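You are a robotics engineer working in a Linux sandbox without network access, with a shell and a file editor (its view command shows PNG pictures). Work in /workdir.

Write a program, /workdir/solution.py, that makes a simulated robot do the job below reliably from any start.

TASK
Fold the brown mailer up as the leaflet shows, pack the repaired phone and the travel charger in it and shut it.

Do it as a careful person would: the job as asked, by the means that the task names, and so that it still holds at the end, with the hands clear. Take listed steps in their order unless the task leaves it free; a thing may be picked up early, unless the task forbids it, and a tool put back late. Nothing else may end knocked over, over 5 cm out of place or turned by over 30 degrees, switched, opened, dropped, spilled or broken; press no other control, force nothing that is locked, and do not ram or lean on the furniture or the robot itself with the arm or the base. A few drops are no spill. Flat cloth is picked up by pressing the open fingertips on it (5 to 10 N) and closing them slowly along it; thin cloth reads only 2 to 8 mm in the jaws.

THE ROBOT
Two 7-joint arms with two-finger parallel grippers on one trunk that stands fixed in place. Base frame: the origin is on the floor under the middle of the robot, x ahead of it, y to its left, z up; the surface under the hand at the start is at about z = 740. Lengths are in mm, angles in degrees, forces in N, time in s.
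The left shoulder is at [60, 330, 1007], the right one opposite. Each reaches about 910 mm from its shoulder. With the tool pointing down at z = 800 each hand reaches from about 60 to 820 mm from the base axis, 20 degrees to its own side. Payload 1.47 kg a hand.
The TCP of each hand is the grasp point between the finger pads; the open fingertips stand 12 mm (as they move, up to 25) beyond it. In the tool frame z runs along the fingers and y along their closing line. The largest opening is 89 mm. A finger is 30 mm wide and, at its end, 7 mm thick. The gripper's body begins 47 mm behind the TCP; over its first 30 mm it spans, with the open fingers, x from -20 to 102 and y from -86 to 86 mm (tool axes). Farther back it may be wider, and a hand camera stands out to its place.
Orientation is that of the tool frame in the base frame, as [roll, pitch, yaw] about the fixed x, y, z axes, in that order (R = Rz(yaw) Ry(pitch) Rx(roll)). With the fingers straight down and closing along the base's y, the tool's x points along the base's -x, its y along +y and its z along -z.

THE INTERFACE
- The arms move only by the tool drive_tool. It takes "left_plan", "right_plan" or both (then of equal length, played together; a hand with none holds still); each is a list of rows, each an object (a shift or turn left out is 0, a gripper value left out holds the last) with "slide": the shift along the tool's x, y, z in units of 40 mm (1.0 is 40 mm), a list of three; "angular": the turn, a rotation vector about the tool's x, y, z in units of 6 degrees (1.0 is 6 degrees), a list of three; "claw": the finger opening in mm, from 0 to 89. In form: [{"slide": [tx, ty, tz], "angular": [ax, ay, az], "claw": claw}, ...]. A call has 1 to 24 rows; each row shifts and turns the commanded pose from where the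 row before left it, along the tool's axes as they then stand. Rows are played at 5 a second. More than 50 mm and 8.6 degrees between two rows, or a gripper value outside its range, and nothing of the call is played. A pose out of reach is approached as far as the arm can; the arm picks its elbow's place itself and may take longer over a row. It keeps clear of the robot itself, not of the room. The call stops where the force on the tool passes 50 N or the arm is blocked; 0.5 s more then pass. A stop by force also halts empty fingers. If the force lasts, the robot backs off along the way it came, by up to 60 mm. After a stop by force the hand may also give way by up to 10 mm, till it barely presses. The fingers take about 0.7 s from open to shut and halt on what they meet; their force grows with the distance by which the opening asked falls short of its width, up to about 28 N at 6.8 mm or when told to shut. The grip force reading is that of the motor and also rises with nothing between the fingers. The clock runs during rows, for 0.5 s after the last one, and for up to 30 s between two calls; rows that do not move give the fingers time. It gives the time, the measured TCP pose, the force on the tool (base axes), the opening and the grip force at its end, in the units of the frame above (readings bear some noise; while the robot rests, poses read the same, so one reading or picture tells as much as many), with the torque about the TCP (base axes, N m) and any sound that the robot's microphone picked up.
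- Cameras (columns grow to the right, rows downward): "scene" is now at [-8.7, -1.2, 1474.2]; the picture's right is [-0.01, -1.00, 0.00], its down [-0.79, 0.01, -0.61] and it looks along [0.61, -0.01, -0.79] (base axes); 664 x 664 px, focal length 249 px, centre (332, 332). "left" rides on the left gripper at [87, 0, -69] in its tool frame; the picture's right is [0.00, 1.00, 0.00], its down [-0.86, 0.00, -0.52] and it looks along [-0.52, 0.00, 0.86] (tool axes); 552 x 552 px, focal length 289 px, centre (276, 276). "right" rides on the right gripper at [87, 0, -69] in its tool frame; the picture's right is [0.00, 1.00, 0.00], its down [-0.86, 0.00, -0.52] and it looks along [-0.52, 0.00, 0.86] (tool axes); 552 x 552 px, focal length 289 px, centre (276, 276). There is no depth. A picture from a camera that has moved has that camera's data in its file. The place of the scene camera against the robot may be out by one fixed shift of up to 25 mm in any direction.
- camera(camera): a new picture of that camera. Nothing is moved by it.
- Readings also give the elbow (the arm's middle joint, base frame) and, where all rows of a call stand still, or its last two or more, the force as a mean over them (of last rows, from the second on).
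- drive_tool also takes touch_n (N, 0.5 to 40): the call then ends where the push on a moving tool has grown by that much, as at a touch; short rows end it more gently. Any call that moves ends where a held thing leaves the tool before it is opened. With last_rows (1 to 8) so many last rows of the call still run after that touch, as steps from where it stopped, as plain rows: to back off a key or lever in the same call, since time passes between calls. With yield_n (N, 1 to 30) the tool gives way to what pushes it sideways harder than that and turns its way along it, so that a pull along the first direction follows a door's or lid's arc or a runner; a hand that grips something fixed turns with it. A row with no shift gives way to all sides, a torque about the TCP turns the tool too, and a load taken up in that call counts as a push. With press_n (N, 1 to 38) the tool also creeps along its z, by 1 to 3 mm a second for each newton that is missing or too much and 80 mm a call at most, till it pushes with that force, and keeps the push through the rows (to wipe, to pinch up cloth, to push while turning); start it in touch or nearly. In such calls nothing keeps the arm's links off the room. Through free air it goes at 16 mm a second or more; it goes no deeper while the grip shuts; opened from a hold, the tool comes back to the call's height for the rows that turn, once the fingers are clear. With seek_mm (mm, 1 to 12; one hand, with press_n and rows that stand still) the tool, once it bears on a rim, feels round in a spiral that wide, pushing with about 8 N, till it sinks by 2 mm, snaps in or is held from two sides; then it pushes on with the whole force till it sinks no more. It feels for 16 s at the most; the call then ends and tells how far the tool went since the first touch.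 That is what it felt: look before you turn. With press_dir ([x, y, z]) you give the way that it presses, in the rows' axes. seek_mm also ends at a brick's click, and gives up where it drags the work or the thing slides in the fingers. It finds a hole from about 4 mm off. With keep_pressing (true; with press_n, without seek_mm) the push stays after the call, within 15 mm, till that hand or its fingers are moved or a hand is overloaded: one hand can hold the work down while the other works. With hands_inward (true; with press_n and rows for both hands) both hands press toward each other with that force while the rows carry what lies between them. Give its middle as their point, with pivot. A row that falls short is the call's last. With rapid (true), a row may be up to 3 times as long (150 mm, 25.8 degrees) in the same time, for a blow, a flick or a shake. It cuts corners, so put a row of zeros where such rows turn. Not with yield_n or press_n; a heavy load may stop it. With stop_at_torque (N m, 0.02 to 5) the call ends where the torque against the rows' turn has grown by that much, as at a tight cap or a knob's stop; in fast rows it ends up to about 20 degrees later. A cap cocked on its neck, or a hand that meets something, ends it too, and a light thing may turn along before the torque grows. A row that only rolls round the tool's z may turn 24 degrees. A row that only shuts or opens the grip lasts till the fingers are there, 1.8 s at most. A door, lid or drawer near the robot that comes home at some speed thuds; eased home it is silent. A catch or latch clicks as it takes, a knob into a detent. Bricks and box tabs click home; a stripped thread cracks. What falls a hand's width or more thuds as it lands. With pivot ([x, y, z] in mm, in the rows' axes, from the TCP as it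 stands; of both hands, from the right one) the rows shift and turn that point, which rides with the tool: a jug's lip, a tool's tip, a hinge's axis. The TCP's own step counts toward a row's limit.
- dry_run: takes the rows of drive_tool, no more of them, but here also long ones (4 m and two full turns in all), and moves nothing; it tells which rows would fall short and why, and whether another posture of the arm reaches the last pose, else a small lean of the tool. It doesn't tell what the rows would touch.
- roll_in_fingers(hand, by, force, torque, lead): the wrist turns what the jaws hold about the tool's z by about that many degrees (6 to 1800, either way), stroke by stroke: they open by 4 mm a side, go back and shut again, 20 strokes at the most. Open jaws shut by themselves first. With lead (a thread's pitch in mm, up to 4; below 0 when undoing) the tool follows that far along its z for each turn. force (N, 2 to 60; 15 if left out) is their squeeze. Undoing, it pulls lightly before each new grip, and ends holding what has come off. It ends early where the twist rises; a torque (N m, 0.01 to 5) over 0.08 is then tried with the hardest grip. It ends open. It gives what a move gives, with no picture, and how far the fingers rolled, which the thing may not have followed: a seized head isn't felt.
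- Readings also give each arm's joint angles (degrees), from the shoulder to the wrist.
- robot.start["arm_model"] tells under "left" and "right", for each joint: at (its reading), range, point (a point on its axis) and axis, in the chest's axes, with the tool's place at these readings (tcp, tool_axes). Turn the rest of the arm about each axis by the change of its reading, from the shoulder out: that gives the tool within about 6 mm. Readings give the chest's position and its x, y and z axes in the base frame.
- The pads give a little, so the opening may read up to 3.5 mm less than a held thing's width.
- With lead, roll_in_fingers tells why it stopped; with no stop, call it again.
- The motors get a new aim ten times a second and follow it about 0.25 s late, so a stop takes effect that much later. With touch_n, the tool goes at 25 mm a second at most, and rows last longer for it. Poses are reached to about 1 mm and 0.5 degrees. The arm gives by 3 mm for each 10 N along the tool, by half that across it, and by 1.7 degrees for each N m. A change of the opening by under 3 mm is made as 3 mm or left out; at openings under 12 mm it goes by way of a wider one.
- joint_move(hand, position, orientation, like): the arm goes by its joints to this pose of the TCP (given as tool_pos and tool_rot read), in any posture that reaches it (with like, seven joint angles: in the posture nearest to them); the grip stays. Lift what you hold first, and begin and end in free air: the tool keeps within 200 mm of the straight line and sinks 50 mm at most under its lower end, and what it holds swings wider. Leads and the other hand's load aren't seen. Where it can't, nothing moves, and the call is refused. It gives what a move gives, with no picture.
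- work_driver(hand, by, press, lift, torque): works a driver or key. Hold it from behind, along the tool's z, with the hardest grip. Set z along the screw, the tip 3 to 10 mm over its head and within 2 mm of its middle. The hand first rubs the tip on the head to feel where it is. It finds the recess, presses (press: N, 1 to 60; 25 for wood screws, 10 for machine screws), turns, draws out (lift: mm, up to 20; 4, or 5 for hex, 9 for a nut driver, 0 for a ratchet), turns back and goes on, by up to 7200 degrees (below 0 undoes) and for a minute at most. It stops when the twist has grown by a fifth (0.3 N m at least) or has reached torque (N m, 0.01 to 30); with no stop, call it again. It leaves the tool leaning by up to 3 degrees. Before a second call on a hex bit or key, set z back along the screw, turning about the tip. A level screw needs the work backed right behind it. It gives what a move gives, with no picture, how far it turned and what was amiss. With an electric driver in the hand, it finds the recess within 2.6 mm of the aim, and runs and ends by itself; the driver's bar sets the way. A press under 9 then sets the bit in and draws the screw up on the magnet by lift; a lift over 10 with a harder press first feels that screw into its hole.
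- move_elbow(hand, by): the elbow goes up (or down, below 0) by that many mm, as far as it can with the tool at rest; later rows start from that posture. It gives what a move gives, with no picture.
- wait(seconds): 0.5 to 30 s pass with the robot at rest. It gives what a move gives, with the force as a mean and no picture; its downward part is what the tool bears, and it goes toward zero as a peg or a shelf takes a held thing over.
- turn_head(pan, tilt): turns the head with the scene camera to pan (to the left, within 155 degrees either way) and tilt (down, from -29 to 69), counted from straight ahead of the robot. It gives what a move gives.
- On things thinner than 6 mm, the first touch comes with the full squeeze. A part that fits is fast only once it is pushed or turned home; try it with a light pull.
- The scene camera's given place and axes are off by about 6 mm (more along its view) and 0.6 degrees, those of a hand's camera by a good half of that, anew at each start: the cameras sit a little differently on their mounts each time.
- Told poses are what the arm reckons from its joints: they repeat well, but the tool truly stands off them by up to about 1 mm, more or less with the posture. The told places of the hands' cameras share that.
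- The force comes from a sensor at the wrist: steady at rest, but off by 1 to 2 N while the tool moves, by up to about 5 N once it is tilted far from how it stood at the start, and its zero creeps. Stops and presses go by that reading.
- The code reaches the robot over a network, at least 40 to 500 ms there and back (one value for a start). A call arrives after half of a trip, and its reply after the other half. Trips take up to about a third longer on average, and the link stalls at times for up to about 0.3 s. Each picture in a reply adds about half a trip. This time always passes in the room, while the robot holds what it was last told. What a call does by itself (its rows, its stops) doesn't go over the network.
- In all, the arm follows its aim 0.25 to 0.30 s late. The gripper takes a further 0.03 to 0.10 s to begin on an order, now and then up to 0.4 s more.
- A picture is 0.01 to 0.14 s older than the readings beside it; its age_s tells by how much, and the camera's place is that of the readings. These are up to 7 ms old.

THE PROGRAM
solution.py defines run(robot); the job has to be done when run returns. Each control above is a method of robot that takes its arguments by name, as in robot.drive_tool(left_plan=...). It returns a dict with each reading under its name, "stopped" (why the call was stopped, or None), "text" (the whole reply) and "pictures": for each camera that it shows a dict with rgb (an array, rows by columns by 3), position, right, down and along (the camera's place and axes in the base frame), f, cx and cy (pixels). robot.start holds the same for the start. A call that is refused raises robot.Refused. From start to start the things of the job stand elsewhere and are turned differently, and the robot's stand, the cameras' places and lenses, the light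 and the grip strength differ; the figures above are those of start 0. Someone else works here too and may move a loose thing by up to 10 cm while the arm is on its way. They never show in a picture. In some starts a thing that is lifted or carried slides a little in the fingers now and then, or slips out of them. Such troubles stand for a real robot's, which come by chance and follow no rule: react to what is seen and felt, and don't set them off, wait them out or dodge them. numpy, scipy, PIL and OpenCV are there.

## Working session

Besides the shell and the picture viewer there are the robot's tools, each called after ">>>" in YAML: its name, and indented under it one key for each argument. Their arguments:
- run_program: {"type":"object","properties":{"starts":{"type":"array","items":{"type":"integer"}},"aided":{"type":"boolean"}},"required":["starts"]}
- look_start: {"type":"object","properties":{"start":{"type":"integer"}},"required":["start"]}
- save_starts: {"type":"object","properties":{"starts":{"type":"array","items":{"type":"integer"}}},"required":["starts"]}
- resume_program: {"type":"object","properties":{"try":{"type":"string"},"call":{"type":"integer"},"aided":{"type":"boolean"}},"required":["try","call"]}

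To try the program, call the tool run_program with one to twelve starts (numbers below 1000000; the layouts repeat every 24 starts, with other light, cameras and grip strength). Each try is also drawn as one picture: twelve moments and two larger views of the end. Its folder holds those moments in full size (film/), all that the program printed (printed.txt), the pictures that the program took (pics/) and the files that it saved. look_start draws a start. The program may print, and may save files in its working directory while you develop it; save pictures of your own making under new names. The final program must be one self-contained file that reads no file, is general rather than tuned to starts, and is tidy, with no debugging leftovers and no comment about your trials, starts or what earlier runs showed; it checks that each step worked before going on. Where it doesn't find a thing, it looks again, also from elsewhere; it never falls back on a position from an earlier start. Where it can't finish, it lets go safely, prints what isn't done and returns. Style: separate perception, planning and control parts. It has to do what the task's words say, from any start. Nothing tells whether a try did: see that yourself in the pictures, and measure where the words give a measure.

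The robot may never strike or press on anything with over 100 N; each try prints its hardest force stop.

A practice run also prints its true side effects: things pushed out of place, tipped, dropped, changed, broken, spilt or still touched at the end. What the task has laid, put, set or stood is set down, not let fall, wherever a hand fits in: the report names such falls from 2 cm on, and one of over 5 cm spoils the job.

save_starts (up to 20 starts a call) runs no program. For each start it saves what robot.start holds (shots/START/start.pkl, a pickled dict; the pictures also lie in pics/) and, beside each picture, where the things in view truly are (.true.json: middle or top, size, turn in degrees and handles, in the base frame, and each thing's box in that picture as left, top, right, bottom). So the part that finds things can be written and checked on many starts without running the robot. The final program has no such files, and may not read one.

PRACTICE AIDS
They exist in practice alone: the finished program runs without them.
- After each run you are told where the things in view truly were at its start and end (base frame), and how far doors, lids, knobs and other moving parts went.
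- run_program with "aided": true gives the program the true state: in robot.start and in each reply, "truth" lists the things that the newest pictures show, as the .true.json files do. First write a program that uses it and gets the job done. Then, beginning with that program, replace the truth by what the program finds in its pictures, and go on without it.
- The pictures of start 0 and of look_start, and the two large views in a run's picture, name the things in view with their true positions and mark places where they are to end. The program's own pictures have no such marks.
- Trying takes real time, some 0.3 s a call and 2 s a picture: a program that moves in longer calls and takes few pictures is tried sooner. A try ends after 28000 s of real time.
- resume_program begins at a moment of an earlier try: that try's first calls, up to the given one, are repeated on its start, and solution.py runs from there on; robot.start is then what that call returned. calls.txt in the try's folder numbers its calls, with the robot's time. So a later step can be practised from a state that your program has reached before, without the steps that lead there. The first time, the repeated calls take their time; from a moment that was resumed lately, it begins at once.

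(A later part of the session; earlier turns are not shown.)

View /workdir/dev/a.png

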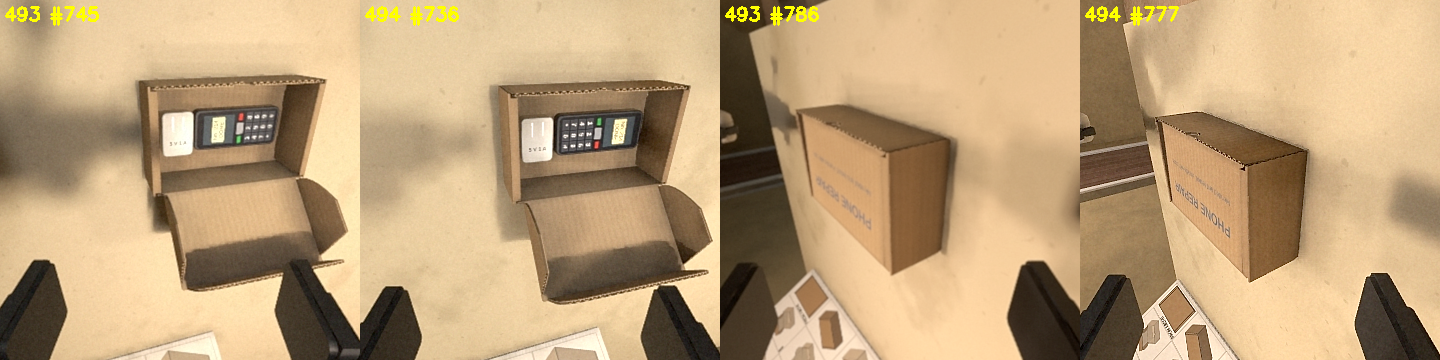

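>>> run_program:
  starts: [964,972,977,973,966,969,970,963,974,979,981,983]
  aided: false

```text
start 964: the program ran to its end; ended at 1608 s after 779 calls; force stops 0; side effects: none; picture: runs/085_start964/film.png
truly, at the start (base frame, mm): brown mailer middle [612.0, 110.0, 741.0], turned 50.0 degrees; repaired phone middle [668.0, -153.0, 748.0], turned 25.0 degrees; brown mailer inside top [609.0, 113.0, 743.0], turned 50.0 degrees; travel charger middle [818.0, -129.0, 750.0], turned -115.0 degrees; brown mailer left lid wing middle [410.0, 139.0, 741.0], turned to 0.0 degrees (shut 90.0, open 0.0); brown mailer lid middle [481.0, 222.0, 741.0], turned to -0.0 degrees (shut 90.0, open 0.0); brown mailer tuck flap middle [419.0, 275.0, 741.0], turned to -0.0 degrees (shut 90.0, open 0.0); brown mailer left back ear middle [469.0, 75.0, 741.0], turned to 0.0 degrees (shut 90.0, open 0.0); brown mailer back wall middle [546.0, 167.0, 741.0], turned to -0.0 degrees (shut 90.0, open 0.0); brown mailer left inner wall middle [485.0, -39.0, 741.0], turned to 0.0 degrees (shut 90.0, open 0.0); brown mailer right lid wing middle [552.0, 306.0, 741.0], turned to 0.0 degrees (shut 90.0, open 0.0); brown mailer left outer wall middle [529.0, 12.0, 741.0], turned to -0.0 degrees (shut 90.0, open 0.0); brown mailer left wall top middle [507.0, -14.0, 741.0], turned to 0.0 degrees (shut 90.0, open 0.0); brown mailer right back ear middle [625.0, 257.0, 741.0], turned to 0.0 degrees (shut 90.0, open 0.0); brown mailer left front ear middle [600.0, -36.0, 741.0], turned to -0.0 degrees (shut 90.0, open 0.0); brown mailer right outer wall middle [696.0, 209.0, 741.0], turned to -0.0 degrees (shut 90.0, open 0.0)
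truly, at the end (base frame, mm): brown mailer right wall top middle [456.0, -93.0, 803.0], turned to 81.9 degrees (shut 90.0, open 0.0); brown mailer right outer wall middle [456.0, -96.0, 772.0], turned to 89.6 degrees (shut 90.0, open 0.0); brown mailer right inner wall middle [456.0, -89.0, 773.0], turned to 97.3 degrees (shut 90.0, open 0.0); brown mailer lid middle [459.0, 2.0, 800.0], turned to 91.1 degrees (shut 90.0, open 0.0); brown mailer left wall top middle [461.0, 98.0, 803.0], turned to 80.2 degrees (shut 90.0, open 0.0); brown mailer back wall middle [515.0, 1.0, 772.0], turned to 91.2 degrees (shut 90.0, open 0.0); brown mailer front wall middle [402.0, 4.0, 772.0], turned to 89.2 degrees (shut 90.0, open 0.0); brown mailer left outer wall middle [462.0, 101.0, 772.0], turned to 89.6 degrees (shut 90.0, open 0.0); brown mailer left lid wing middle [462.0, 90.0, 778.0], turned to 89.0 degrees (shut 90.0, open 0.0); brown mailer left inner wall middle [461.0, 94.0, 774.0], turned to 99.0 degrees (shut 90.0, open 0.0)
truly, parts that move: brown mailer left lid wing turns from 90 (shut) to 0 (open) degrees: 0 at the start, -0.4 to 148.4 on the way, 89 at the end; brown mailer lid turns from 90 (shut) to 0 (open) degrees: -0 at the start, -73 to 91.2 on the way, 91.1 at the end; brown mailer tuck flap turns from 90 (shut) to 0 (open) degrees: -0 at the start, -0 to 142.9 on the way, 88.5 at the end; brown mailer left back ear turns from 90 (shut) to 0 (open) degrees: 0 at the start, -4.8 to 141.8 on the way, 89.5 at the end; brown mailer back wall turns from 90 (shut) to 0 (open) degrees: -0 at the start, -0 to 102.3 on the way, 91.2 at the end; brown mailer left inner wall turns from 90 (shut) to 0 (open) degrees: 0 at the start, 0 to 109.6 on the way,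 99 at the end; brown mailer right lid wing turns from 90 (shut) to 0 (open) degrees: 0 at the start, 0 to 149.3 on the way, 89 at the end; brown mailer left outer wall turns from 90 (shut) to 0 (open) degrees: -0 at the start, -0 to 90.3 on the way, 89.6 at the end
The mailer is packed and shut.

start 972: the program ran to its end; ended at 1512 s after 755 calls; force stops 0; side effects: none; picture: runs/085_start972/film.png
truly, at the start (base frame, mm): brown mailer middle [623.0, 78.0, 741.0], turned 29.0 degrees; repaired phone middle [699.0, -265.0, 748.0], turned -5.0 degrees; brown mailer inside top [621.0, 82.0, 743.0], turned 29.0 degrees; travel charger middle [714.0, -73.0, 750.0], turned -22.0 degrees; brown mailer left lid wing middle [443.0, 175.0, 741.0], turned to 0.0 degrees (shut 90.0, open 0.0); brown mailer left back ear middle [477.0, 94.0, 741.0], turned to 0.0 degrees (shut 90.0, open 0.0); brown mailer left inner wall middle [452.0, -18.0, 741.0], turned to 0.0 degrees (shut 90.0, open 0.0); brown mailer left wall top middle [481.0, -2.0, 741.0], turned to 0.0 degrees (shut 90.0, open 0.0); brown mailer left outer wall middle [511.0, 15.0, 741.0], turned to -0.0 degrees (shut 90.0, open 0.0); brown mailer lid middle [538.0, 228.0, 741.0], turned to -0.0 degrees (shut 90.0, open 0.0); brown mailer left front ear middle [561.0, -55.0, 741.0], turned to -0.0 degrees (shut 90.0, open 0.0); brown mailer back wall middle [580.0, 154.0, 741.0], turned to -0.0 degrees (shut 90.0, open 0.0); brown mailer tuck flap middle [498.0, 300.0, 741.0], turned to -0.0 degrees (shut 90.0, open 0.0)
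truly, at the end (base frame, mm): brown mailer right wall top middle [465.0, -103.0, 803.0], turned to 80.4 degrees (shut 90.0, open 0.0); brown mailer right outer wall middle [465.0, -107.0, 772.0], turned to 89.6 degrees (shut 90.0, open 0.0); brown mailer right inner wall middle [465.0, -99.0, 774.0], turned to 98.8 degrees (shut 90.0, open 0.0); brown mailer left wall top middle [469.0, 87.0, 803.0], turned to 80.6 degrees (shut 90.0, open 0.0); brown mailer left outer wall middle [469.0, 90.0, 772.0], turned to 89.6 degrees (shut 90.0, open 0.0); brown mailer left inner wall middle [469.0, 83.0, 774.0], turned to 98.7 degrees (shut 90.0, open 0.0); brown mailer lid middle [467.0, -8.0, 800.0], turned to 91.1 degrees (shut 90.0, open 0.0); brown mailer front wall middle [410.0, -7.0, 772.0], turned to 89.2 degrees (shut 90.0, open 0.0); key sheet middle [633.0, 600.0, 756.0], turned -93.0 degrees; display module middle [633.0, 692.0, 755.0], turned -87.0 degrees; parts board middle [735.0, 640.0, 746.0], turned -90.0 degrees
truly, parts that move: brown mailer left lid wing turns from 90 (shut) to 0 (open) degrees: 0 at the start, 0 to 149.7 on the way, 89 at the end; brown mailer left back ear turns from 90 (shut) to 0 (open) degrees: 0 at the start, -4.8 to 144.1 on the way, 89.5 at the end; brown mailer left inner wall turns from 90 (shut) to 0 (open) degrees: 0 at the start, 0 to 109.7 on the way, 98.7 at the end; brown mailer left wall top turns from 90 (shut) to 0 (open) degrees: 0 at the start, -0.2 to 98.4 on the way, 80.6 at the end; brown mailer left outer wall turns from 90 (shut) to 0 (open) degrees: -0 at the start, -0 to 90 on the way, 89.6 at the end; brown mailer lid turns from 90 (shut) to 0 (open) degrees: -0 at the start, -71.5 to 91.2 on the way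, 91.1 at the end; brown mailer left front ear turns from 90 (shut) to 0 (open) degrees: -0 at the start, -10.7 to 145.9 on the way, 89.5 at the end; brown mailer back wall turns from 90 (shut) to 0 (open) degrees: -0 at the start, -0 to 102.9 on the way, 91.2 at the end
The mailer is packed and shut.

start 977: the program ran to its end; ended at 1887 s after 793 calls; force stops 0; side effects: none; picture: runs/085_start977/film.png
truly, at the start (base frame, mm): brown mailer middle [631.0, 375.0, 741.0], turned 51.0 degrees; repaired phone middle [668.0, -3.0, 748.0], turned -71.0 degrees; brown mailer inside top [628.0, 377.0, 743.0], turned 51.0 degrees; travel charger middle [791.0, -142.0, 750.0], turned -4.0 degrees; brown mailer left lid wing middle [428.0, 399.0, 741.0], turned to 0.0 degrees (shut 90.0, open 0.0); brown mailer left back ear middle [489.0, 336.0, 741.0], turned to 0.0 degrees (shut 90.0, open 0.0); brown mailer left wall top middle [528.0, 248.0, 741.0], turned to 0.0 degrees (shut 90.0, open 0.0); brown mailer left inner wall middle [507.0, 222.0, 741.0], turned to 0.0 degrees (shut 90.0, open 0.0); brown mailer left outer wall middle [550.0, 275.0, 741.0], turned to -0.0 degrees (shut 90.0, open 0.0); brown mailer lid middle [497.0, 483.0, 741.0], turned to -0.0 degrees (shut 90.0, open 0.0); brown mailer back wall middle [563.0, 430.0, 741.0], turned to -0.0 degrees (shut 90.0, open 0.0); brown mailer tuck flap middle [434.0, 535.0, 741.0], turned to -0.0 degrees (shut 90.0, open 0.0); brown mailer left front ear middle [622.0, 228.0, 741.0], turned to -0.0 degrees (shut 90.0, open 0.0); brown mailer right lid wing middle [566.0, 569.0, 741.0], turned to 0.0 degrees (shut 90.0, open 0.0); brown mailer front wall middle [698.0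, 320.0, 741.0], turned to 0.0 degrees (shut 90.0, open 0.0); brown mailer right back ear middle [640.0, 522.0, 741.0], turned to 0.0 degrees (shut 90.0, open 0.0)
truly, at the end (base frame, mm): brown mailer right wall top middle [446.0, -94.0, 803.0], turned to 80.8 degrees (shut 90.0, open 0.0); brown mailer right outer wall middle [446.0, -98.0, 772.0], turned to 89.6 degrees (shut 90.0, open 0.0); brown mailer right inner wall middle [446.0, -91.0, 774.0], turned to 98.4 degrees (shut 90.0, open 0.0); brown mailer left wall top middle [451.0, 96.0, 803.0], turned to 80.4 degrees (shut 90.0, open 0.0); brown mailer left outer wall middle [451.0, 99.0, 772.0], turned to 89.6 degrees (shut 90.0, open 0.0); brown mailer left inner wall middle [451.0, 92.0, 774.0], turned to 98.8 degrees (shut 90.0, open 0.0); brown mailer lid middle [449.0, 1.0, 800.0], turned to 91.1 degrees (shut 90.0, open 0.0); brown mailer front wall middle [392.0, 2.0, 772.0], turned to 89.2 degrees (shut 90.0, open 0.0); key sheet middle [633.0, 700.0, 756.0], turned -93.0 degrees
truly, parts that move: brown mailer left lid wing turns from 90 (shut) to 0 (open) degrees: 0 at the start, 0 to 145.7 on the way, 89 at the end; brown mailer left back ear turns from 90 (shut) to 0 (open) degrees: 0 at the start, -4.9 to 140.3 on the way, 89.5 at the end; brown mailer left wall top turns from 90 (shut) to 0 (open) degrees: 0 at the start, -0.2 to 98.5 on the way, 80.4 at the end; brown mailer left inner wall turns from 90 (shut) to 0 (open) degrees: 0 at the start, 0 to 108.5 on the way, 98.8 at the end; brown mailer left outer wall turns from 90 (shut) to 0 (open) degrees: -0 at the start, -0 to 89.9 on the way, 89.6 at the end; brown mailer lid turns from 90 (shut) to 0 (open) degrees: -0 at the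 start, -73.3 to 91.2 on the way, 91.1 at the end; brown mailer back wall turns from 90 (shut) to 0 (open) degrees: -0 at the start, -0 to 103 on the way, 91.2 at the end; brown mailer tuck flap turns from 90 (shut) to 0 (open) degrees: -0 at the start, -0 to 142.9 on the way, 88.5 at the end
Trouble while trying to pack the phone and the charger: the load slipped from the fingers.
The mailer is packed and shut.

start 973: the program ran to its end; ended at 1620 s after 757 calls; force stops 0; side effects: none; picture: runs/085_start973/film.png
truly, at the start (base frame, mm): brown mailer middle [628.0, 87.0, 741.0], turned 118.0 degrees; repaired phone middle [601.0, -320.0, 748.0], turned -55.0 degrees; brown mailer inside top [625.0, 85.0, 743.0], turned 118.0 degrees; travel charger middle [741.0, -281.0, 750.0], turned 93.0 degrees; brown mailer left lid wing middle [525.0, -90.0, 741.0], turned to 0.0 degrees (shut 90.0, open 0.0); brown mailer right lid wing middle [424.0, 104.0, 741.0], turned to 0.0 degrees (shut 90.0, open 0.0); brown mailer right back ear middle [497.0, 154.0, 741.0], turned to 0.0 degrees (shut 90.0, open 0.0); brown mailer left back ear middle [608.0, -59.0, 741.0], turned to 0.0 degrees (shut 90.0, open 0.0); brown mailer right wall top middle [553.0, 231.0, 741.0], turned to 0.0 degrees (shut 90.0, open 0.0); brown mailer right inner wall middle [537.0, 261.0, 741.0], turned to 0.0 degrees (shut 90.0, open 0.0); brown mailer right outer wall middle [568.0, 201.0, 741.0], turned to -0.0 degrees (shut 90.0, open 0.0); brown mailer left inner wall middle [719.0, -87.0, 741.0], turned to 0.0 degrees (shut 90.0, open 0.0); brown mailer lid middle [475.0, 7.0, 741.0], turned to -0.0 degrees (shut 90.0, open 0.0); brown mailer back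 wall middle [551.0, 47.0, 741.0], turned to -0.0 degrees (shut 90.0, open 0.0); brown mailer left wall top middle [703.0, -57.0, 741.0], turned to 0.0 degrees (shut 90.0, open 0.0); brown mailer tuck flap middle [403.0, -31.0, 741.0], turned to -0.0 degrees (shut 90.0, open 0.0)
truly, at the end (base frame, mm): brown mailer right wall top middle [421.0, -85.0, 803.0], turned to 81.0 degrees (shut 90.0, open 0.0); brown mailer right outer wall middle [420.0, -89.0, 772.0], turned to 89.6 degrees (shut 90.0, open 0.0); brown mailer right inner wall middle [421.0, -82.0, 774.0], turned to 98.2 degrees (shut 90.0, open 0.0); brown mailer left wall top middle [426.0, 105.0, 803.0], turned to 80.3 degrees (shut 90.0, open 0.0); key sheet middle [583.0, 500.0, 756.0], turned -93.0 degrees; brown mailer left outer wall middle [426.0, 108.0, 772.0], turned to 89.6 degrees (shut 90.0, open 0.0); brown mailer left inner wall middle [426.0, 101.0, 774.0], turned to 98.9 degrees (shut 90.0, open 0.0); brown mailer lid middle [424.0, 10.0, 800.0], turned to 91.1 degrees (shut 90.0, open 0.0); brown mailer front wall middle [366.0, 11.0, 772.0], turned to 89.2 degrees (shut 90.0, open 0.0); display module middle [583.0, 592.0, 755.0], turned -87.0 degrees; parts board middle [685.0, 540.0, 746.0], turned -90.0 degrees; white battery middle [781.0, 514.0, 756.0], turned -87.0 degrees
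truly, parts that move: brown mailer left lid wing turns from 90 (shut) to 0 (open) degrees: 0 at the start, 0 to 146.7 on the way, 89 at the end; brown mailer right lid wing turns from 90 (shut) to 0 (open) degrees: 0 at the start, 0 to 150.8 on the way, 89.5 at the end; brown mailer right back ear turns from 90 (shut) to 0 (open) degrees: 0 at the start, -1 to 145.2 on the way, 89.5 at the end; brown mailer left back ear turns from 90 (shut) to 0 (open) degrees: 0 at the start, -4.8 to 141.6 on the way, 89.5 at the end; brown mailer right wall top turns from 90 (shut) to 0 (open) degrees: 0 at the start, -0.1 to 89.4 on the way, 81 at the end; brown mailer right inner wall turns from 90 (shut) to 0 (open) degrees: 0 at the start, 0 to 109.7 on the way, 98.2 at the end; brown mailer right outer wall turns from 90 (shut) to 0 (open) degrees: -0 at the start, -0 to 90.4 on the way, 89.6 at the end; brown mailer left inner wall turns from 90 (shut) to 0 (open) degrees: 0 at the start, 0 to 109.5 on the way, 98.9 at the end
The mailer is packed and shut.

start 966: the program ran to its end; ended at 2235 s after 1020 calls; force stops 0; side effects: repaired phone was let fall 4 cm into its place; picture: runs/085_start966/film.png
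truly, at the start (base frame, mm): brown mailer middle [436.0, 89.0, 741.0], turned 153.0 degrees; repaired phone middle [682.0, -110.0, 748.0], turned -14.0 degrees; brown mailer inside top [434.0, 85.0, 743.0], turned 153.0 degrees; travel charger middle [586.0, -128.0, 750.0], turned 127.0 degrees; brown mailer left lid wing middle [454.0, -115.0, 741.0], turned to 0.0 degrees (shut 90.0, open 0.0); brown mailer front wall middle [476.0, 166.0, 741.0], turned to 0.0 degrees (shut 90.0, open 0.0); brown mailer right front ear middle [369.0, 220.0, 741.0], turned to -0.0 degrees (shut 90.0, open 0.0); brown mailer tuck flap middle [320.0, -137.0, 741.0], turned to -0.0 degrees (shut 90.0, open 0.0); brown mailer lid middle [357.0, -65.0, 741.0], turned to -0.0 degrees (shut 90.0, open 0.0); brown mailer right outer wall middle [322.0, 148.0, 741.0], turned to -0.0 degrees (shut 90.0, open 0.0); brown mailer left back ear middle [504.0, -42.0, 741.0], turned to 0.0 degrees (shut 90.0, open 0.0); brown mailer back wall middle [396.0, 11.0, 741.0], turned to -0.0 degrees (shut 90.0, open 0.0); brown mailer left front ear middle [582.0, 110.0, 741.0], turned to -0.0 degrees (shut 90.0, open 0.0); brown mailer right wall top middle [292.0, 163.0, 741.0], turned to -0.0 degrees (shut 90.0, open 0.0); brown mailer left outer wall middle [551.0, 30.0, 741.0], turned to -0.0 degrees (shut 90.0, open 0.0); brown mailer right back ear middle [290.0, 67.0, 741.0], turned to 0.0 degrees (shut 90.0, open 0.0)
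truly, at the end (base frame, mm): brown mailer middle [439.0, -2.0, 741.0], turned -91.0 degrees; repaired phone middle [517.0, -235.0, 748.0], turned -17.0 degrees; brown mailer inside top [443.0, -2.0, 743.0], turned -91.0 degrees; travel charger middle [565.0, -255.0, 750.0], turned 128.0 degrees; brown mailer right lid wing middle [516.0, -92.0, 858.0], turned to 86.2 degrees (shut 90.0, open 0.0); brown mailer right wall top middle [437.0, -97.0, 803.0], turned to 81.0 degrees (shut 90.0, open 0.0); brown mailer right outer wall middle [437.0, -101.0, 772.0], turned to 89.6 degrees (shut 90.0, open 0.0); brown mailer right inner wall middle [437.0, -94.0, 774.0], turned to 98.2 degrees (shut 90.0, open 0.0); brown mailer tuck flap middle [553.0, -4.0, 902.0], turned to 85.5 degrees (shut 90.0, open 0.0); brown mailer lid middle [534.0, -4.0, 842.0], turned to -42.9 degrees (shut 90.0, open 0.0); brown mailer left wall top middle [441.0, 93.0, 803.0], turned to 80.5 degrees (shut 90.0, open 0.0); brown mailer left lid wing middle [520.0, 84.0, 858.0], turned to 87.5 degrees (shut 90.0, open 0.0); brown mailer left outer wall middle [441.0, 96.0, 772.0], turned to 89.6 degrees (shut 90.0, open 0.0); brown mailer front wall middle [382.0, -1.0, 772.0], turned to 90.1 degrees (shut 90.0, open 0.0); brown mailer left inner wall middle [441.0, 89.0, 774.0], turned to 98.7 degrees (shut 90.0, open 0.0); brown mailer back wall middle [496.0, -3.0, 772.0], turned to 89.4 degrees (shut 90.0, open 0.0)
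truly, parts that move: brown mailer left lid wing turns from 90 (shut) to 0 (open) degrees: 0 at the start, 0 to 150.1 on the way, 87.5 at the end; brown mailer front wall turns from 90 (shut) to 0 (open) degrees: 0 at the start, 0 to 140.8 on the way, 90.1 at the end; brown mailer right front ear turns from 90 (shut) to 0 (open) degrees: -0 at the start, -12.2 to 146.4 on the way, 89.5 at the end; brown mailer tuck flap turns from 90 (shut) to 0 (open) degrees: -0 at the start, -0 to 142.8 on the way, 85.5 at the end; brown mailer lid turns from 90 (shut) to 0 (open) degrees: -0 at the start, -73 to 14.6 on the way, -42.9 at the end; brown mailer right outer wall turns from 90 (shut) to 0 (open) degrees: -0 at the start, -0 to 90.3 on the way, 89.6 at the end; brown mailer left back ear turns from 90 (shut) to 0 (open) degrees: 0 at the start, -4.9 to 145.4 on the way, 89.5 at the end; brown mailer back wall turns from 90 (shut) to 0 (open) degrees: -0 at the start, -0 to 103.1 on the way, 89.4 at the end
Trouble while trying to pack the phone and the charger: the load slipped from the fingers.
Trouble while trying to pack the phone and the charger: the fingers came down on the charger.
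Trouble while trying to pack the phone and the charger: the fingers came down on the charger.
Trouble while trying to pack the phone and the charger: the fingers came down on the charger.
Trouble while trying to pack the phone and the charger: the fingers came down on the charger.
Trouble while trying to pack the phone and the charger: the fingers came down on the charger.
Trouble while trying to pack the phone and the charger: the fingers came down on the charger.
Trouble while trying to pack the phone and the charger: the fingers came down on the charger.
Trouble while trying to pack the phone and the charger: the fingers came down on the charger.
Trouble while trying to pack the phone and the charger: the fingers came down on the charger.
Trouble while trying to pack the phone and the charger: the fingers came down on the charger.
Trouble while trying to pack the phone and the charger: the fingers came down on the charger.
Trouble while trying to pack the phone and the charger: the fingers came down on the charger.
Trouble while trying to pack the phone and the charger: the fingers came down on the charger.
Trouble while trying to pack the phone and the charger: the fingers came down on the charger.
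Trouble while trying to pack the phone and the charger: the fingers came down on the charger.
Trouble while trying to pack the phone and the charger: the fingers came down on the charger.
Trouble while trying to pack the phone and the charger: the fingers came down on the charger.
Trouble while trying to pack the phone and the charger: the fingers came down on the charger.
Trouble while trying to pack the phone and the charger: the fingers came down on the charger.
Not done: pack the phone and the charger; shut the lid.

start 969: the program ran to its end; ended at 1473 s after 676 calls; force stops 0; side effects: none; picture: runs/085_start969/film.png
truly, at the start (base frame, mm): brown mailer middle [566.0, 38.0, 741.0], turned -69.0 degrees; repaired phone middle [728.0, -282.0, 748.0], turned 112.0 degrees; brown mailer inside top [569.0, 40.0, 743.0], turned -69.0 degrees; travel charger middle [763.0, -177.0, 750.0], turned -32.0 degrees; brown mailer left front ear middle [443.0, 120.0, 741.0], turned to -0.0 degrees (shut 90.0, open 0.0); brown mailer front wall middle [485.0, 8.0, 741.0], turned to 0.0 degrees (shut 90.0, open 0.0); brown mailer left outer wall middle [520.0, 159.0, 741.0], turned to -0.0 degrees (shut 90.0, open 0.0); brown mailer left wall top middle [508.0, 191.0, 741.0], turned to 0.0 degrees (shut 90.0, open 0.0); brown mailer left inner wall middle [496.0, 222.0, 741.0], turned to 0.0 degrees (shut 90.0, open 0.0); brown mailer left back ear middle [603.0, 181.0, 741.0], turned to 0.0 degrees (shut 90.0, open 0.0); brown mailer back wall middle [647.0, 69.0, 741.0], turned to -0.0 degrees (shut 90.0, open 0.0); brown mailer right front ear middle [528.0, -104.0, 741.0], turned to -0.0 degrees (shut 90.0, open 0.0); brown mailer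 right outer wall middle [611.0, -82.0, 741.0], turned to -0.0 degrees (shut 90.0, open 0.0); brown mailer left lid wing middle [688.0, 202.0, 741.0], turned to 0.0 degrees (shut 90.0, open 0.0); brown mailer right wall top middle [624.0, -114.0, 741.0], turned to 0.0 degrees (shut 90.0, open 0.0); brown mailer right back ear middle [688.0, -43.0, 741.0], turned to 0.0 degrees (shut 90.0, open 0.0)
truly, at the end (base frame, mm): brown mailer right wall top middle [430.0, -93.0, 803.0], turned to 80.7 degrees (shut 90.0, open 0.0); brown mailer right outer wall middle [430.0, -97.0, 772.0], turned to 89.6 degrees (shut 90.0, open 0.0); brown mailer right inner wall middle [430.0, -90.0, 774.0], turned to 98.6 degrees (shut 90.0, open 0.0); brown mailer left wall top middle [434.0, 97.0, 803.0], turned to 80.8 degrees (shut 90.0, open 0.0); brown mailer left outer wall middle [434.0, 100.0, 772.0], turned to 89.6 degrees (shut 90.0, open 0.0); key sheet middle [533.0, 550.0, 756.0], turned -93.0 degrees; brown mailer left inner wall middle [434.0, 93.0, 774.0], turned to 98.4 degrees (shut 90.0, open 0.0); brown mailer lid middle [432.0, 2.0, 800.0], turned to 91.1 degrees (shut 90.0, open 0.0); brown mailer front wall middle [375.0, 3.0, 772.0], turned to 89.2 degrees (shut 90.0, open 0.0); display module middle [533.0, 642.0, 755.0], turned -87.0 degrees; parts board middle [635.0, 590.0, 746.0], turned -90.0 degrees; white battery middle [731.0, 564.0, 756.0], turned -87.0 degrees
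truly, parts that move: brown mailer left front ear turns from 90 (shut) to 0 (open) degrees: -0 at the start, -12.5 to 144 on the way, 89.5 at the end; brown mailer front wall turns from 90 (shut) to 0 (open) degrees: 0 at the start, -0.1 to 140.9 on the way, 89.2 at the end; brown mailer left outer wall turns from 90 (shut) to 0 (open) degrees: -0 at the start, -0 to 89.9 on the way, 89.6 at the end; brown mailer left wall top turns from 90 (shut) to 0 (open) degrees: 0 at the start, -0.2 to 98.5 on the way, 80.8 at the end; brown mailer left inner wall turns from 90 (shut) to 0 (open) degrees: 0 at the start, 0 to 108.4 on the way, 98.4 at the end; brown mailer left back ear turns from 90 (shut) to 0 (open) degrees: 0 at the start, -4.9 to 140.5 on the way, 89.5 at the end; brown mailer back wall turns from 90 (shut) to 0 (open) degrees: -0 at the start, -0 to 102.6 on the way, 91.2 at the end; brown mailer right front ear turns from 90 (shut) to 0 (open) degrees: -0 at the start, -12.5 to 146.8 on the way, 89.5 at the end
The mailer is packed and shut.

start 970: the program ran to its end; ended at 1628 s after 807 calls; force stops 0; side effects: none; picture: runs/085_start970/film.png
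truly, at the start (base frame, mm): brown mailer middle [638.0, 250.0, 741.0], turned 89.0 degrees; repaired phone middle [514.0, -142.0, 748.0], turned -24.0 degrees; brown mailer inside top [634.0, 250.0, 743.0], turned 89.0 degrees; travel charger middle [747.0, -53.0, 750.0], turned -27.0 degrees; brown mailer tuck flap middle [384.0, 256.0, 741.0], turned to -0.0 degrees (shut 90.0, open 0.0); brown mailer lid middle [466.0, 254.0, 741.0], turned to -0.0 degrees (shut 90.0, open 0.0); brown mailer left lid wing middle [463.0, 145.0, 741.0], turned to 0.0 degrees (shut 90.0, open 0.0); brown mailer back wall middle [551.0, 252.0, 741.0], turned to -0.0 degrees (shut 90.0, open 0.0); brown mailer right lid wing middle [467.0, 364.0, 741.0], turned to 0.0 degrees (shut 90.0, open 0.0); brown mailer left back ear middle [550.0, 132.0, 741.0], turned to 0.0 degrees (shut 90.0, open 0.0); brown mailer right back ear middle [555.0, 372.0, 741.0], turned to 0.0 degrees (shut 90.0, open 0.0); brown mailer left outer wall middle [635.0, 121.0, 741.0], turned to -0.0 degrees (shut 90.0, open 0.0); brown mailer left wall top middle [634.0, 88.0, 741.0], turned to 0.0 degrees (shut 90.0, open 0.0); brown mailer right outer wall middle [641.0, 379.0, 741.0], turned to -0.0 degrees (shut 90.0, open 0.0); brown mailer left inner wall middle [634.0, 54.0, 741.0], turned to 0.0 degrees (shut 90.0, open 0.0)
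truly, at the end (base frame, mm): brown mailer right wall top middle [444.0, -104.0, 803.0], turned to 80.6 degrees (shut 90.0, open 0.0); brown mailer right outer wall middle [444.0, -107.0, 772.0], turned to 89.6 degrees (shut 90.0, open 0.0); brown mailer right inner wall middle [444.0, -100.0, 774.0], turned to 98.7 degrees (shut 90.0, open 0.0); brown mailer left wall top middle [450.0, 86.0, 803.0], turned to 80.4 degrees (shut 90.0, open 0.0); brown mailer left outer wall middle [450.0, 90.0, 772.0], turned to 89.6 degrees (shut 90.0, open 0.0); brown mailer left inner wall middle [450.0, 82.0, 774.0], turned to 98.8 degrees (shut 90.0, open 0.0); brown mailer lid middle [447.0, -9.0, 800.0], turned to 91.1 degrees (shut 90.0, open 0.0); brown mailer front wall middle [390.0, -7.0, 772.0], turned to 89.2 degrees (shut 90.0, open 0.0); key sheet middle [533.0, 650.0, 756.0], turned -93.0 degrees; shield can middle [601.0, 662.0, 754.0], turned -86.0 degrees; parts board middle [635.0, 690.0, 746.0], turned -90.0 degrees
truly, parts that move: brown mailer tuck flap turns from 90 (shut) to 0 (open) degrees: -0 at the start, -0 to 142.5 on the way, 88.5 at the end; brown mailer lid turns from 90 (shut) to 0 (open) degrees: -0 at the start, -72.8 to 91.2 on the way, 91.1 at the end; brown mailer left lid wing turns from 90 (shut) to 0 (open) degrees: 0 at the start, -0.2 to 150 on the way, 89 at the end; brown mailer back wall turns from 90 (shut) to 0 (open) degrees: -0 at the start, -0 to 102.9 on the way, 91.2 at the end; brown mailer right lid wing turns from 90 (shut) to 0 (open) degrees: 0 at the start, 0 to 146.9 on the way, 89 at the end; brown mailer left back ear turns from 90 (shut) to 0 (open) degrees: 0 at the start, -4.8 to 144.7 on the way, 89.5 at the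 end; brown mailer right back ear turns from 90 (shut) to 0 (open) degrees: 0 at the start, -1 to 142 on the way, 89.5 at the end; brown mailer left outer wall turns from 90 (shut) to 0 (open) degrees: -0 at the start, -0 to 89.9 on the way, 89.6 at the end
The mailer is packed and shut.

start 963: the program ran to its end; ended at 1551 s after 761 calls; force stops 0; side effects: none; picture: runs/085_start963/film.png
truly, at the start (base frame, mm): brown mailer middle [529.0, 218.0, 741.0], turned 60.0 degrees; repaired phone middle [509.0, -77.0, 748.0], turned -32.0 degrees; brown mailer inside top [526.0, 220.0, 743.0], turned 60.0 degrees; travel charger middle [723.0, 188.0, 750.0], turned 41.0 degrees; brown mailer right lid wing middle [434.0, 399.0, 741.0], turned to 0.0 degrees (shut 90.0, open 0.0); brown mailer right back ear middle [515.0, 364.0, 741.0], turned to 0.0 degrees (shut 90.0, open 0.0); brown mailer lid middle [380.0, 304.0, 741.0], turned to -0.0 degrees (shut 90.0, open 0.0); brown mailer right wall top middle [611.0, 359.0, 741.0], turned to 0.0 degrees (shut 90.0, open 0.0); brown mailer right outer wall middle [594.0, 330.0, 741.0], turned to -0.0 degrees (shut 90.0, open 0.0); brown mailer right inner wall middle [627.0, 388.0, 741.0], turned to 0.0 degrees (shut 90.0, open 0.0); brown mailer back wall middle [454.0, 261.0, 741.0], turned to -0.0 degrees (shut 90.0, open 0.0); brown mailer tuck flap middle [309.0, 345.0, 741.0], turned to -0.0 degrees (shut 90.0, open 0.0); camera module middle [601.0, 664.0, 758.0], turned -90.0 degrees; key sheet middle [533.0, 700.0, 756.0], turned -93.0 degrees; brown mailer right front ear middle [663.0, 279.0, 741.0], turned to -0.0 degrees (shut 90.0, open 0.0); brown mailer left inner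 wall middle [432.0, 48.0, 741.0], turned to 0.0 degrees (shut 90.0, open 0.0)
truly, at the end (base frame, mm): brown mailer right wall top middle [431.0, -103.0, 803.0], turned to 81.6 degrees (shut 90.0, open 0.0); brown mailer right outer wall middle [431.0, -107.0, 772.0], turned to 89.6 degrees (shut 90.0, open 0.0); brown mailer right inner wall middle [432.0, -100.0, 774.0], turned to 97.7 degrees (shut 90.0, open 0.0); brown mailer left wall top middle [438.0, 87.0, 803.0], turned to 81.2 degrees (shut 90.0, open 0.0); brown mailer left outer wall middle [438.0, 90.0, 772.0], turned to 89.6 degrees (shut 90.0, open 0.0); brown mailer left inner wall middle [438.0, 83.0, 774.0], turned to 98.0 degrees (shut 90.0, open 0.0); brown mailer lid middle [435.0, -8.0, 800.0], turned to 91.1 degrees (shut 90.0, open 0.0); brown mailer front wall middle [378.0, -6.0, 772.0], turned to 89.2 degrees (shut 90.0, open 0.0); key sheet middle [533.0, 700.0, 756.0], turned -93.0 degrees; shield can middle [601.0, 712.0, 754.0], turned -86.0 degrees
truly, parts that move: brown mailer right lid wing turns from 90 (shut) to 0 (open) degrees: 0 at the start, 0 to 148.6 on the way, 89 at the end; brown mailer right back ear turns from 90 (shut) to 0 (open) degrees: 0 at the start, -1 to 145 on the way, 89.5 at the end; brown mailer lid turns from 90 (shut) to 0 (open) degrees: -0 at the start, -73.3 to 91.2 on the way, 91.1 at the end; brown mailer right wall top turns from 90 (shut) to 0 (open) degrees: 0 at the start, -0.1 to 93.9 on the way, 81.6 at the end; brown mailer right outer wall turns from 90 (shut) to 0 (open) degrees: -0 at the start, -0 to 90.4 on the way, 89.6 at the end; brown mailer right inner wall turns from 90 (shut) to 0 (open) degrees: 0 at the start, 0 to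 108.5 on the way, 97.7 at the end; brown mailer back wall turns from 90 (shut) to 0 (open) degrees: -0 at the start, -0 to 102.2 on the way, 91.2 at the end; brown mailer tuck flap turns from 90 (shut) to 0 (open) degrees: -0 at the start, -0 to 143.5 on the way, 88.5 at the end
Trouble while trying to bring the mailer to the hands: the phone has been moved.
The mailer is packed and shut.

start 974: the program ran to its end; ended at 1519 s after 728 calls; force stops 0; side effects: none; picture: runs/085_start974/film.png
truly, at the start (base frame, mm): brown mailer middle [600.0, 158.0, 741.0], turned -2.0 degrees; repaired phone middle [523.0, -145.0, 748.0], turned 114.0 degrees; brown mailer inside top [600.0, 162.0, 743.0], turned -2.0 degrees; travel charger middle [669.0, -191.0, 750.0], turned -179.0 degrees; brown mailer left inner wall middle [404.0, 166.0, 741.0], turned to 0.0 degrees (shut 90.0, open 0.0); brown mailer left wall top middle [437.0, 164.0, 741.0], turned to 0.0 degrees (shut 90.0, open 0.0); brown mailer left outer wall middle [471.0, 163.0, 741.0], turned to -0.0 degrees (shut 90.0, open 0.0); brown mailer left back ear middle [484.0, 248.0, 741.0], turned to 0.0 degrees (shut 90.0, open 0.0); brown mailer left front ear middle [477.0, 77.0, 741.0], turned to -0.0 degrees (shut 90.0, open 0.0); brown mailer left lid wing middle [498.0, 335.0, 741.0], turned to 0.0 degrees (shut 90.0, open 0.0); brown mailer back wall middle [604.0, 245.0, 741.0], turned to -0.0 degrees (shut 90.0, open 0.0); brown mailer front wall middle [597.0, 71.0, 741.0], turned to 0.0 degrees (shut 90.0, open 0.0); brown mailer lid middle [607.0, 330.0, 741.0], turned to -0.0 degrees (shut 90.0, open 0.0); brown mailer tuck flap middle [610.0, 412.0, 741.0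], turned to -0.0 degrees (shut 90.0, open 0.0); brown mailer right back ear middle [723.0, 239.0, 741.0], turned to 0.0 degrees (shut 90.0, open 0.0)
truly, at the end (base frame, mm): brown mailer right wall top middle [432.0, -99.0, 803.0], turned to 81.5 degrees (shut 90.0, open 0.0); brown mailer right outer wall middle [432.0, -102.0, 772.0], turned to 89.6 degrees (shut 90.0, open 0.0); brown mailer right inner wall middle [432.0, -95.0, 774.0], turned to 97.8 degrees (shut 90.0, open 0.0); brown mailer left wall top middle [436.0, 92.0, 803.0], turned to 80.8 degrees (shut 90.0, open 0.0); brown mailer left outer wall middle [436.0, 95.0, 772.0], turned to 89.6 degrees (shut 90.0, open 0.0); brown mailer left inner wall middle [436.0, 88.0, 774.0], turned to 98.4 degrees (shut 90.0, open 0.0); brown mailer lid middle [434.0, -4.0, 800.0], turned to 91.1 degrees (shut 90.0, open 0.0); brown mailer front wall middle [377.0, -2.0, 772.0], turned to 89.2 degrees (shut 90.0, open 0.0); key sheet middle [583.0, 650.0, 756.0], turned -93.0 degrees
truly, parts that move: brown mailer left inner wall turns from 90 (shut) to 0 (open) degrees: 0 at the start, 0 to 109 on the way, 98.4 at the end; brown mailer left wall top turns from 90 (shut) to 0 (open) degrees: 0 at the start, -0.2 to 98.5 on the way, 80.8 at the end; brown mailer left outer wall turns from 90 (shut) to 0 (open) degrees: -0 at the start, -0 to 90.1 on the way, 89.6 at the end; brown mailer left back ear turns from 90 (shut) to 0 (open) degrees: 0 at the start, -4.7 to 142.8 on the way, 89.5 at the end; brown mailer left front ear turns from 90 (shut) to 0 (open) degrees: -0 at the start, -11.9 to 145.3 on the way, 89.5 at the end; brown mailer left lid wing turns from 90 (shut) to 0 (open) degrees: 0 at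 the start, 0 to 146.3 on the way, 89 at the end; brown mailer back wall turns from 90 (shut) to 0 (open) degrees: -0 at the start, -0 to 102.4 on the way, 91.2 at the end; brown mailer front wall turns from 90 (shut) to 0 (open) degrees: 0 at the start, 0 to 140.6 on the way, 89.2 at the end
The mailer is packed and shut.

start 979: the program ran to its end; ended at 1410 s after 707 calls; force stops 0; side effects: none; picture: runs/085_start979/film.png
truly, at the start (base frame, mm): brown mailer middle [571.0, 170.0, 741.0], turned -11.0 degrees; repaired phone middle [443.0, -127.0, 748.0], turned -176.0 degrees; brown mailer inside top [572.0, 174.0, 743.0], turned -11.0 degrees; travel charger middle [693.0, -82.0, 750.0], turned 12.0 degrees; brown mailer left back ear middle [471.0, 278.0, 741.0], turned to 0.0 degrees (shut 90.0, open 0.0); brown mailer left outer wall middle [445.0, 196.0, 741.0], turned to -0.0 degrees (shut 90.0, open 0.0); brown mailer left wall top middle [412.0, 202.0, 741.0], turned to 0.0 degrees (shut 90.0, open 0.0); brown mailer left inner wall middle [379.0, 209.0, 741.0], turned to 0.0 degrees (shut 90.0, open 0.0); brown mailer back wall middle [588.0, 256.0, 741.0], turned to -0.0 degrees (shut 90.0, open 0.0); brown mailer left lid wing middle [498.0, 362.0, 741.0], turned to 0.0 degrees (shut 90.0, open 0.0); brown mailer left front ear middle [437.0, 110.0, 741.0], turned to -0.0 degrees (shut 90.0, open 0.0); brown mailer lid middle [605.0, 339.0, 741.0], turned to -0.0 degrees (shut 90.0, open 0.0); brown mailer front wall middle [554.0, 85.0, 741.0], turned to 0.0 degrees (shut 90.0, open 0.0); brown mailer right back ear middle [706.0, 231.0, 741.0], turned to 0.0 degrees (shut 90.0, open 0.0); brown mailer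 tuck flap middle [621.0, 420.0, 741.0], turned to -0.0 degrees (shut 90.0, open 0.0); brown mailer right outer wall middle [698.0, 145.0, 741.0], turned to -0.0 degrees (shut 90.0, open 0.0)
truly, at the end (base frame, mm): brown mailer right wall top middle [432.0, -107.0, 803.0], turned to 81.6 degrees (shut 90.0, open 0.0); brown mailer right outer wall middle [432.0, -110.0, 772.0], turned to 89.6 degrees (shut 90.0, open 0.0); brown mailer right inner wall middle [432.0, -103.0, 774.0], turned to 97.6 degrees (shut 90.0, open 0.0); brown mailer left wall top middle [441.0, 84.0, 803.0], turned to 80.6 degrees (shut 90.0, open 0.0); brown mailer left outer wall middle [441.0, 87.0, 772.0], turned to 89.6 degrees (shut 90.0, open 0.0); brown mailer left inner wall middle [441.0, 80.0, 774.0], turned to 98.7 degrees (shut 90.0, open 0.0); brown mailer lid middle [437.0, -12.0, 800.0], turned to 91.1 degrees (shut 90.0, open 0.0); brown mailer front wall middle [380.0, -9.0, 772.0], turned to 89.2 degrees (shut 90.0, open 0.0); key sheet middle [583.0, 650.0, 756.0], turned -93.0 degrees
truly, parts that move: brown mailer left back ear turns from 90 (shut) to 0 (open) degrees: 0 at the start, -5 to 142.1 on the way, 89.5 at the end; brown mailer left outer wall turns from 90 (shut) to 0 (open) degrees: -0 at the start, -0 to 90.1 on the way, 89.6 at the end; brown mailer left wall top turns from 90 (shut) to 0 (open) degrees: 0 at the start, -0.2 to 99.1 on the way, 80.6 at the end; brown mailer left inner wall turns from 90 (shut) to 0 (open) degrees: 0 at the start, 0 to 100 on the way, 98.7 at the end; brown mailer back wall turns from 90 (shut) to 0 (open) degrees: -0 at the start, -0 to 102.3 on the way, 91.2 at the end; brown mailer left lid wing turns from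 90 (shut) to 0 (open) degrees: 0 at the start, 0 to 145.8 on the way, 89 at the end; brown mailer left front ear turns from 90 (shut) to 0 (open) degrees: -0 at the start, -12.5 to 143.3 on the way, 89.5 at the end; brown mailer lid turns from 90 (shut) to 0 (open) degrees: -0 at the start, -72.7 to 91.2 on the way, 91.1 at the end
The mailer is packed and shut.

start 981: the program ran to its end; ended at 1568 s after 723 calls; force stops 0; side effects: none; picture: runs/085_start981/film.png
truly, at the start (base frame, mm): brown mailer middle [476.0, 113.0, 741.0], turned -106.0 degrees; repaired phone middle [597.0, -118.0, 748.0], turned -150.0 degrees; brown mailer inside top [480.0, 112.0, 743.0], turned -106.0 degrees; travel charger middle [696.0, -123.0, 750.0], turned 169.0 degrees; brown mailer left front ear middle [427.0, 252.0, 741.0], turned to -0.0 degrees (shut 90.0, open 0.0); brown mailer left outer wall middle [512.0, 237.0, 741.0], turned to -0.0 degrees (shut 90.0, open 0.0); brown mailer left wall top middle [521.0, 270.0, 741.0], turned to 0.0 degrees (shut 90.0, open 0.0); brown mailer left inner wall middle [531.0, 302.0, 741.0], turned to 0.0 degrees (shut 90.0, open 0.0); brown mailer right inner wall middle [422.0, -75.0, 741.0], turned to 0.0 degrees (shut 90.0, open 0.0); brown mailer front wall middle [393.0, 137.0, 741.0], turned to 0.0 degrees (shut 90.0, open 0.0); brown mailer left back ear middle [592.0, 205.0, 741.0], turned to 0.0 degrees (shut 90.0, open 0.0); brown mailer right wall top middle [431.0, -43.0, 741.0], turned to 0.0 degrees (shut 90.0, open 0.0); brown mailer right back ear middle [525.0, -26.0, 741.0], turned to 0.0 degrees (shut 90.0, open 0.0); brown mailer back wall middle [560.0, 89.0, 741.0], turned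 to -0.0 degrees (shut 90.0, open 0.0); brown mailer right outer wall middle [440.0, -11.0, 741.0], turned to -0.0 degrees (shut 90.0, open 0.0); brown mailer right lid wing middle [612.0, -40.0, 741.0], turned to 0.0 degrees (shut 90.0, open 0.0)
truly, at the end (base frame, mm): brown mailer right wall top middle [429.0, -100.0, 803.0], turned to 81.0 degrees (shut 90.0, open 0.0); brown mailer right outer wall middle [429.0, -104.0, 772.0], turned to 89.6 degrees (shut 90.0, open 0.0); brown mailer right inner wall middle [429.0, -96.0, 774.0], turned to 98.3 degrees (shut 90.0, open 0.0); brown mailer left wall top middle [430.0, 90.0, 803.0], turned to 80.4 degrees (shut 90.0, open 0.0); brown mailer left outer wall middle [430.0, 94.0, 772.0], turned to 89.6 degrees (shut 90.0, open 0.0); brown mailer left inner wall middle [430.0, 86.0, 774.0], turned to 98.8 degrees (shut 90.0, open 0.0); brown mailer lid middle [430.0, -5.0, 800.0], turned to 91.1 degrees (shut 90.0, open 0.0); brown mailer front wall middle [372.0, -5.0, 772.0], turned to 89.2 degrees (shut 90.0, open 0.0); key sheet middle [583.0, 650.0, 756.0], turned -93.0 degrees
truly, parts that move: brown mailer left front ear turns from 90 (shut) to 0 (open) degrees: -0 at the start, -13.3 to 145.4 on the way, 89.5 at the end; brown mailer left outer wall turns from 90 (shut) to 0 (open) degrees: -0 at the start, -0 to 90.3 on the way, 89.6 at the end; brown mailer left wall top turns from 90 (shut) to 0 (open) degrees: 0 at the start, -0.1 to 99.2 on the way, 80.4 at the end; brown mailer left inner wall turns from 90 (shut) to 0 (open) degrees: 0 at the start, 0 to 107.8 on the way, 98.8 at the end; brown mailer right inner wall turns from 90 (shut) to 0 (open) degrees: 0 at the start, 0 to 109.6 on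 the way, 98.3 at the end; brown mailer front wall turns from 90 (shut) to 0 (open) degrees: 0 at the start, 0 to 141.3 on the way, 89.2 at the end; brown mailer left back ear turns from 90 (shut) to 0 (open) degrees: 0 at the start, -4.8 to 142.3 on the way, 89.5 at the end; brown mailer right wall top turns from 90 (shut) to 0 (open) degrees: 0 at the start, -0.1 to 91.6 on the way, 81 at the end
Trouble while trying to pack the phone and the charger: the load slipped from the fingers.
Trouble while trying to pack the phone and the charger: the load slipped from the fingers.
The mailer is packed and shut.

start 983: the program ran to its end; ended at 1613 s after 778 calls; force stops 0; side effects: none; picture: runs/085_start983/film.png
truly, at the start (base frame, mm): brown mailer middle [528.0, 207.0, 741.0], turned 126.0 degrees; repaired phone middle [535.0, -122.0, 748.0], turned -58.0 degrees; brown mailer inside top [525.0, 205.0, 743.0], turned 126.0 degrees; travel charger middle [734.0, -118.0, 750.0], turned 59.0 degrees; brown mailer right outer wall middle [452.0, 312.0, 741.0], turned to -0.0 degrees (shut 90.0, open 0.0); brown mailer right wall top middle [432.0, 339.0, 741.0], turned to 0.0 degrees (shut 90.0, open 0.0); brown mailer right inner wall middle [413.0, 366.0, 741.0], turned to 0.0 degrees (shut 90.0, open 0.0); brown mailer right back ear middle [388.0, 254.0, 741.0], turned to 0.0 degrees (shut 90.0, open 0.0); brown mailer right front ear middle [527.0, 355.0, 741.0], turned to -0.0 degrees (shut 90.0, open 0.0); brown mailer right lid wing middle [323.0, 194.0, 741.0], turned to 0.0 degrees (shut 90.0, open 0.0); brown mailer back wall middle [457.0, 156.0, 741.0], turned to -0.0 degrees (shut 90.0, open 0.0); brown mailer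 front wall middle [598.0, 258.0, 741.0], turned to 0.0 degrees (shut 90.0, open 0.0); brown mailer lid middle [388.0, 106.0, 741.0], turned to -0.0 degrees (shut 90.0, open 0.0); brown mailer tuck flap middle [322.0, 58.0, 741.0], turned to -0.0 degrees (shut 90.0, open 0.0); brown mailer left back ear middle [529.0, 60.0, 741.0], turned to 0.0 degrees (shut 90.0, open 0.0); brown mailer left outer wall middle [604.0, 103.0, 741.0], turned to -0.0 degrees (shut 90.0, open 0.0)
truly, at the end (base frame, mm): brown mailer right wall top middle [433.0, -93.0, 803.0], turned to 80.9 degrees (shut 90.0, open 0.0); brown mailer right outer wall middle [433.0, -96.0, 772.0], turned to 89.6 degrees (shut 90.0, open 0.0); brown mailer right inner wall middle [434.0, -89.0, 774.0], turned to 98.3 degrees (shut 90.0, open 0.0); brown mailer left wall top middle [434.0, 98.0, 803.0], turned to 80.5 degrees (shut 90.0, open 0.0); brown mailer left outer wall middle [434.0, 101.0, 772.0], turned to 89.6 degrees (shut 90.0, open 0.0); brown mailer left inner wall middle [434.0, 94.0, 774.0], turned to 98.8 degrees (shut 90.0, open 0.0); brown mailer lid middle [434.0, 2.0, 800.0], turned to 91.1 degrees (shut 90.0, open 0.0); brown mailer front wall middle [377.0, 3.0, 772.0], turned to 89.2 degrees (shut 90.0, open 0.0); key sheet middle [533.0, 600.0, 756.0], turned -93.0 degrees; display module middle [533.0, 692.0, 755.0], turned -87.0 degrees; parts board middle [635.0, 640.0, 746.0], turned -90.0 degrees; white battery middle [731.0, 614.0, 756.0], turned -87.0 degrees
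truly, parts that move: brown mailer right outer wall turns from 90 (shut) to 0 (open) degrees: -0 at the start, -0 to 90.4 on the way, 89.6 at the end; brown mailer right wall top turns from 90 (shut) to 0 (open) degrees: 0 at the start, -0.1 to 91.7 on the way, 80.9 at the end; brown mailer right inner wall turns from 90 (shut) to 0 (open) degrees: 0 at the start, 0 to 109.3 on the way, 98.3 at the end; brown mailer right back ear turns from 90 (shut) to 0 (open) degrees: 0 at the start, -1 to 144.2 on the way, 89.5 at the end; brown mailer right front ear turns from 90 (shut) to 0 (open) degrees: -0 at the start, -11.9 to 145.9 on the way, 89.5 at the end; brown mailer right lid wing turns from 90 (shut) to 0 (open) degrees: 0 at the start, 0 to 148.4 on the way, 89 at the end; brown mailer back wall turns from 90 (shut) to 0 (open) degrees: -0 at the start, -0 to 102.4 on the way, 91.2 at the end; brown mailer front wall turns from 90 (shut) to 0 (open) degrees: 0 at the start, 0 to 140.6 on the way, 89.2 at the end
Trouble while trying to pack the phone and the charger: the phone has been moved.
The mailer is packed and shut.
```

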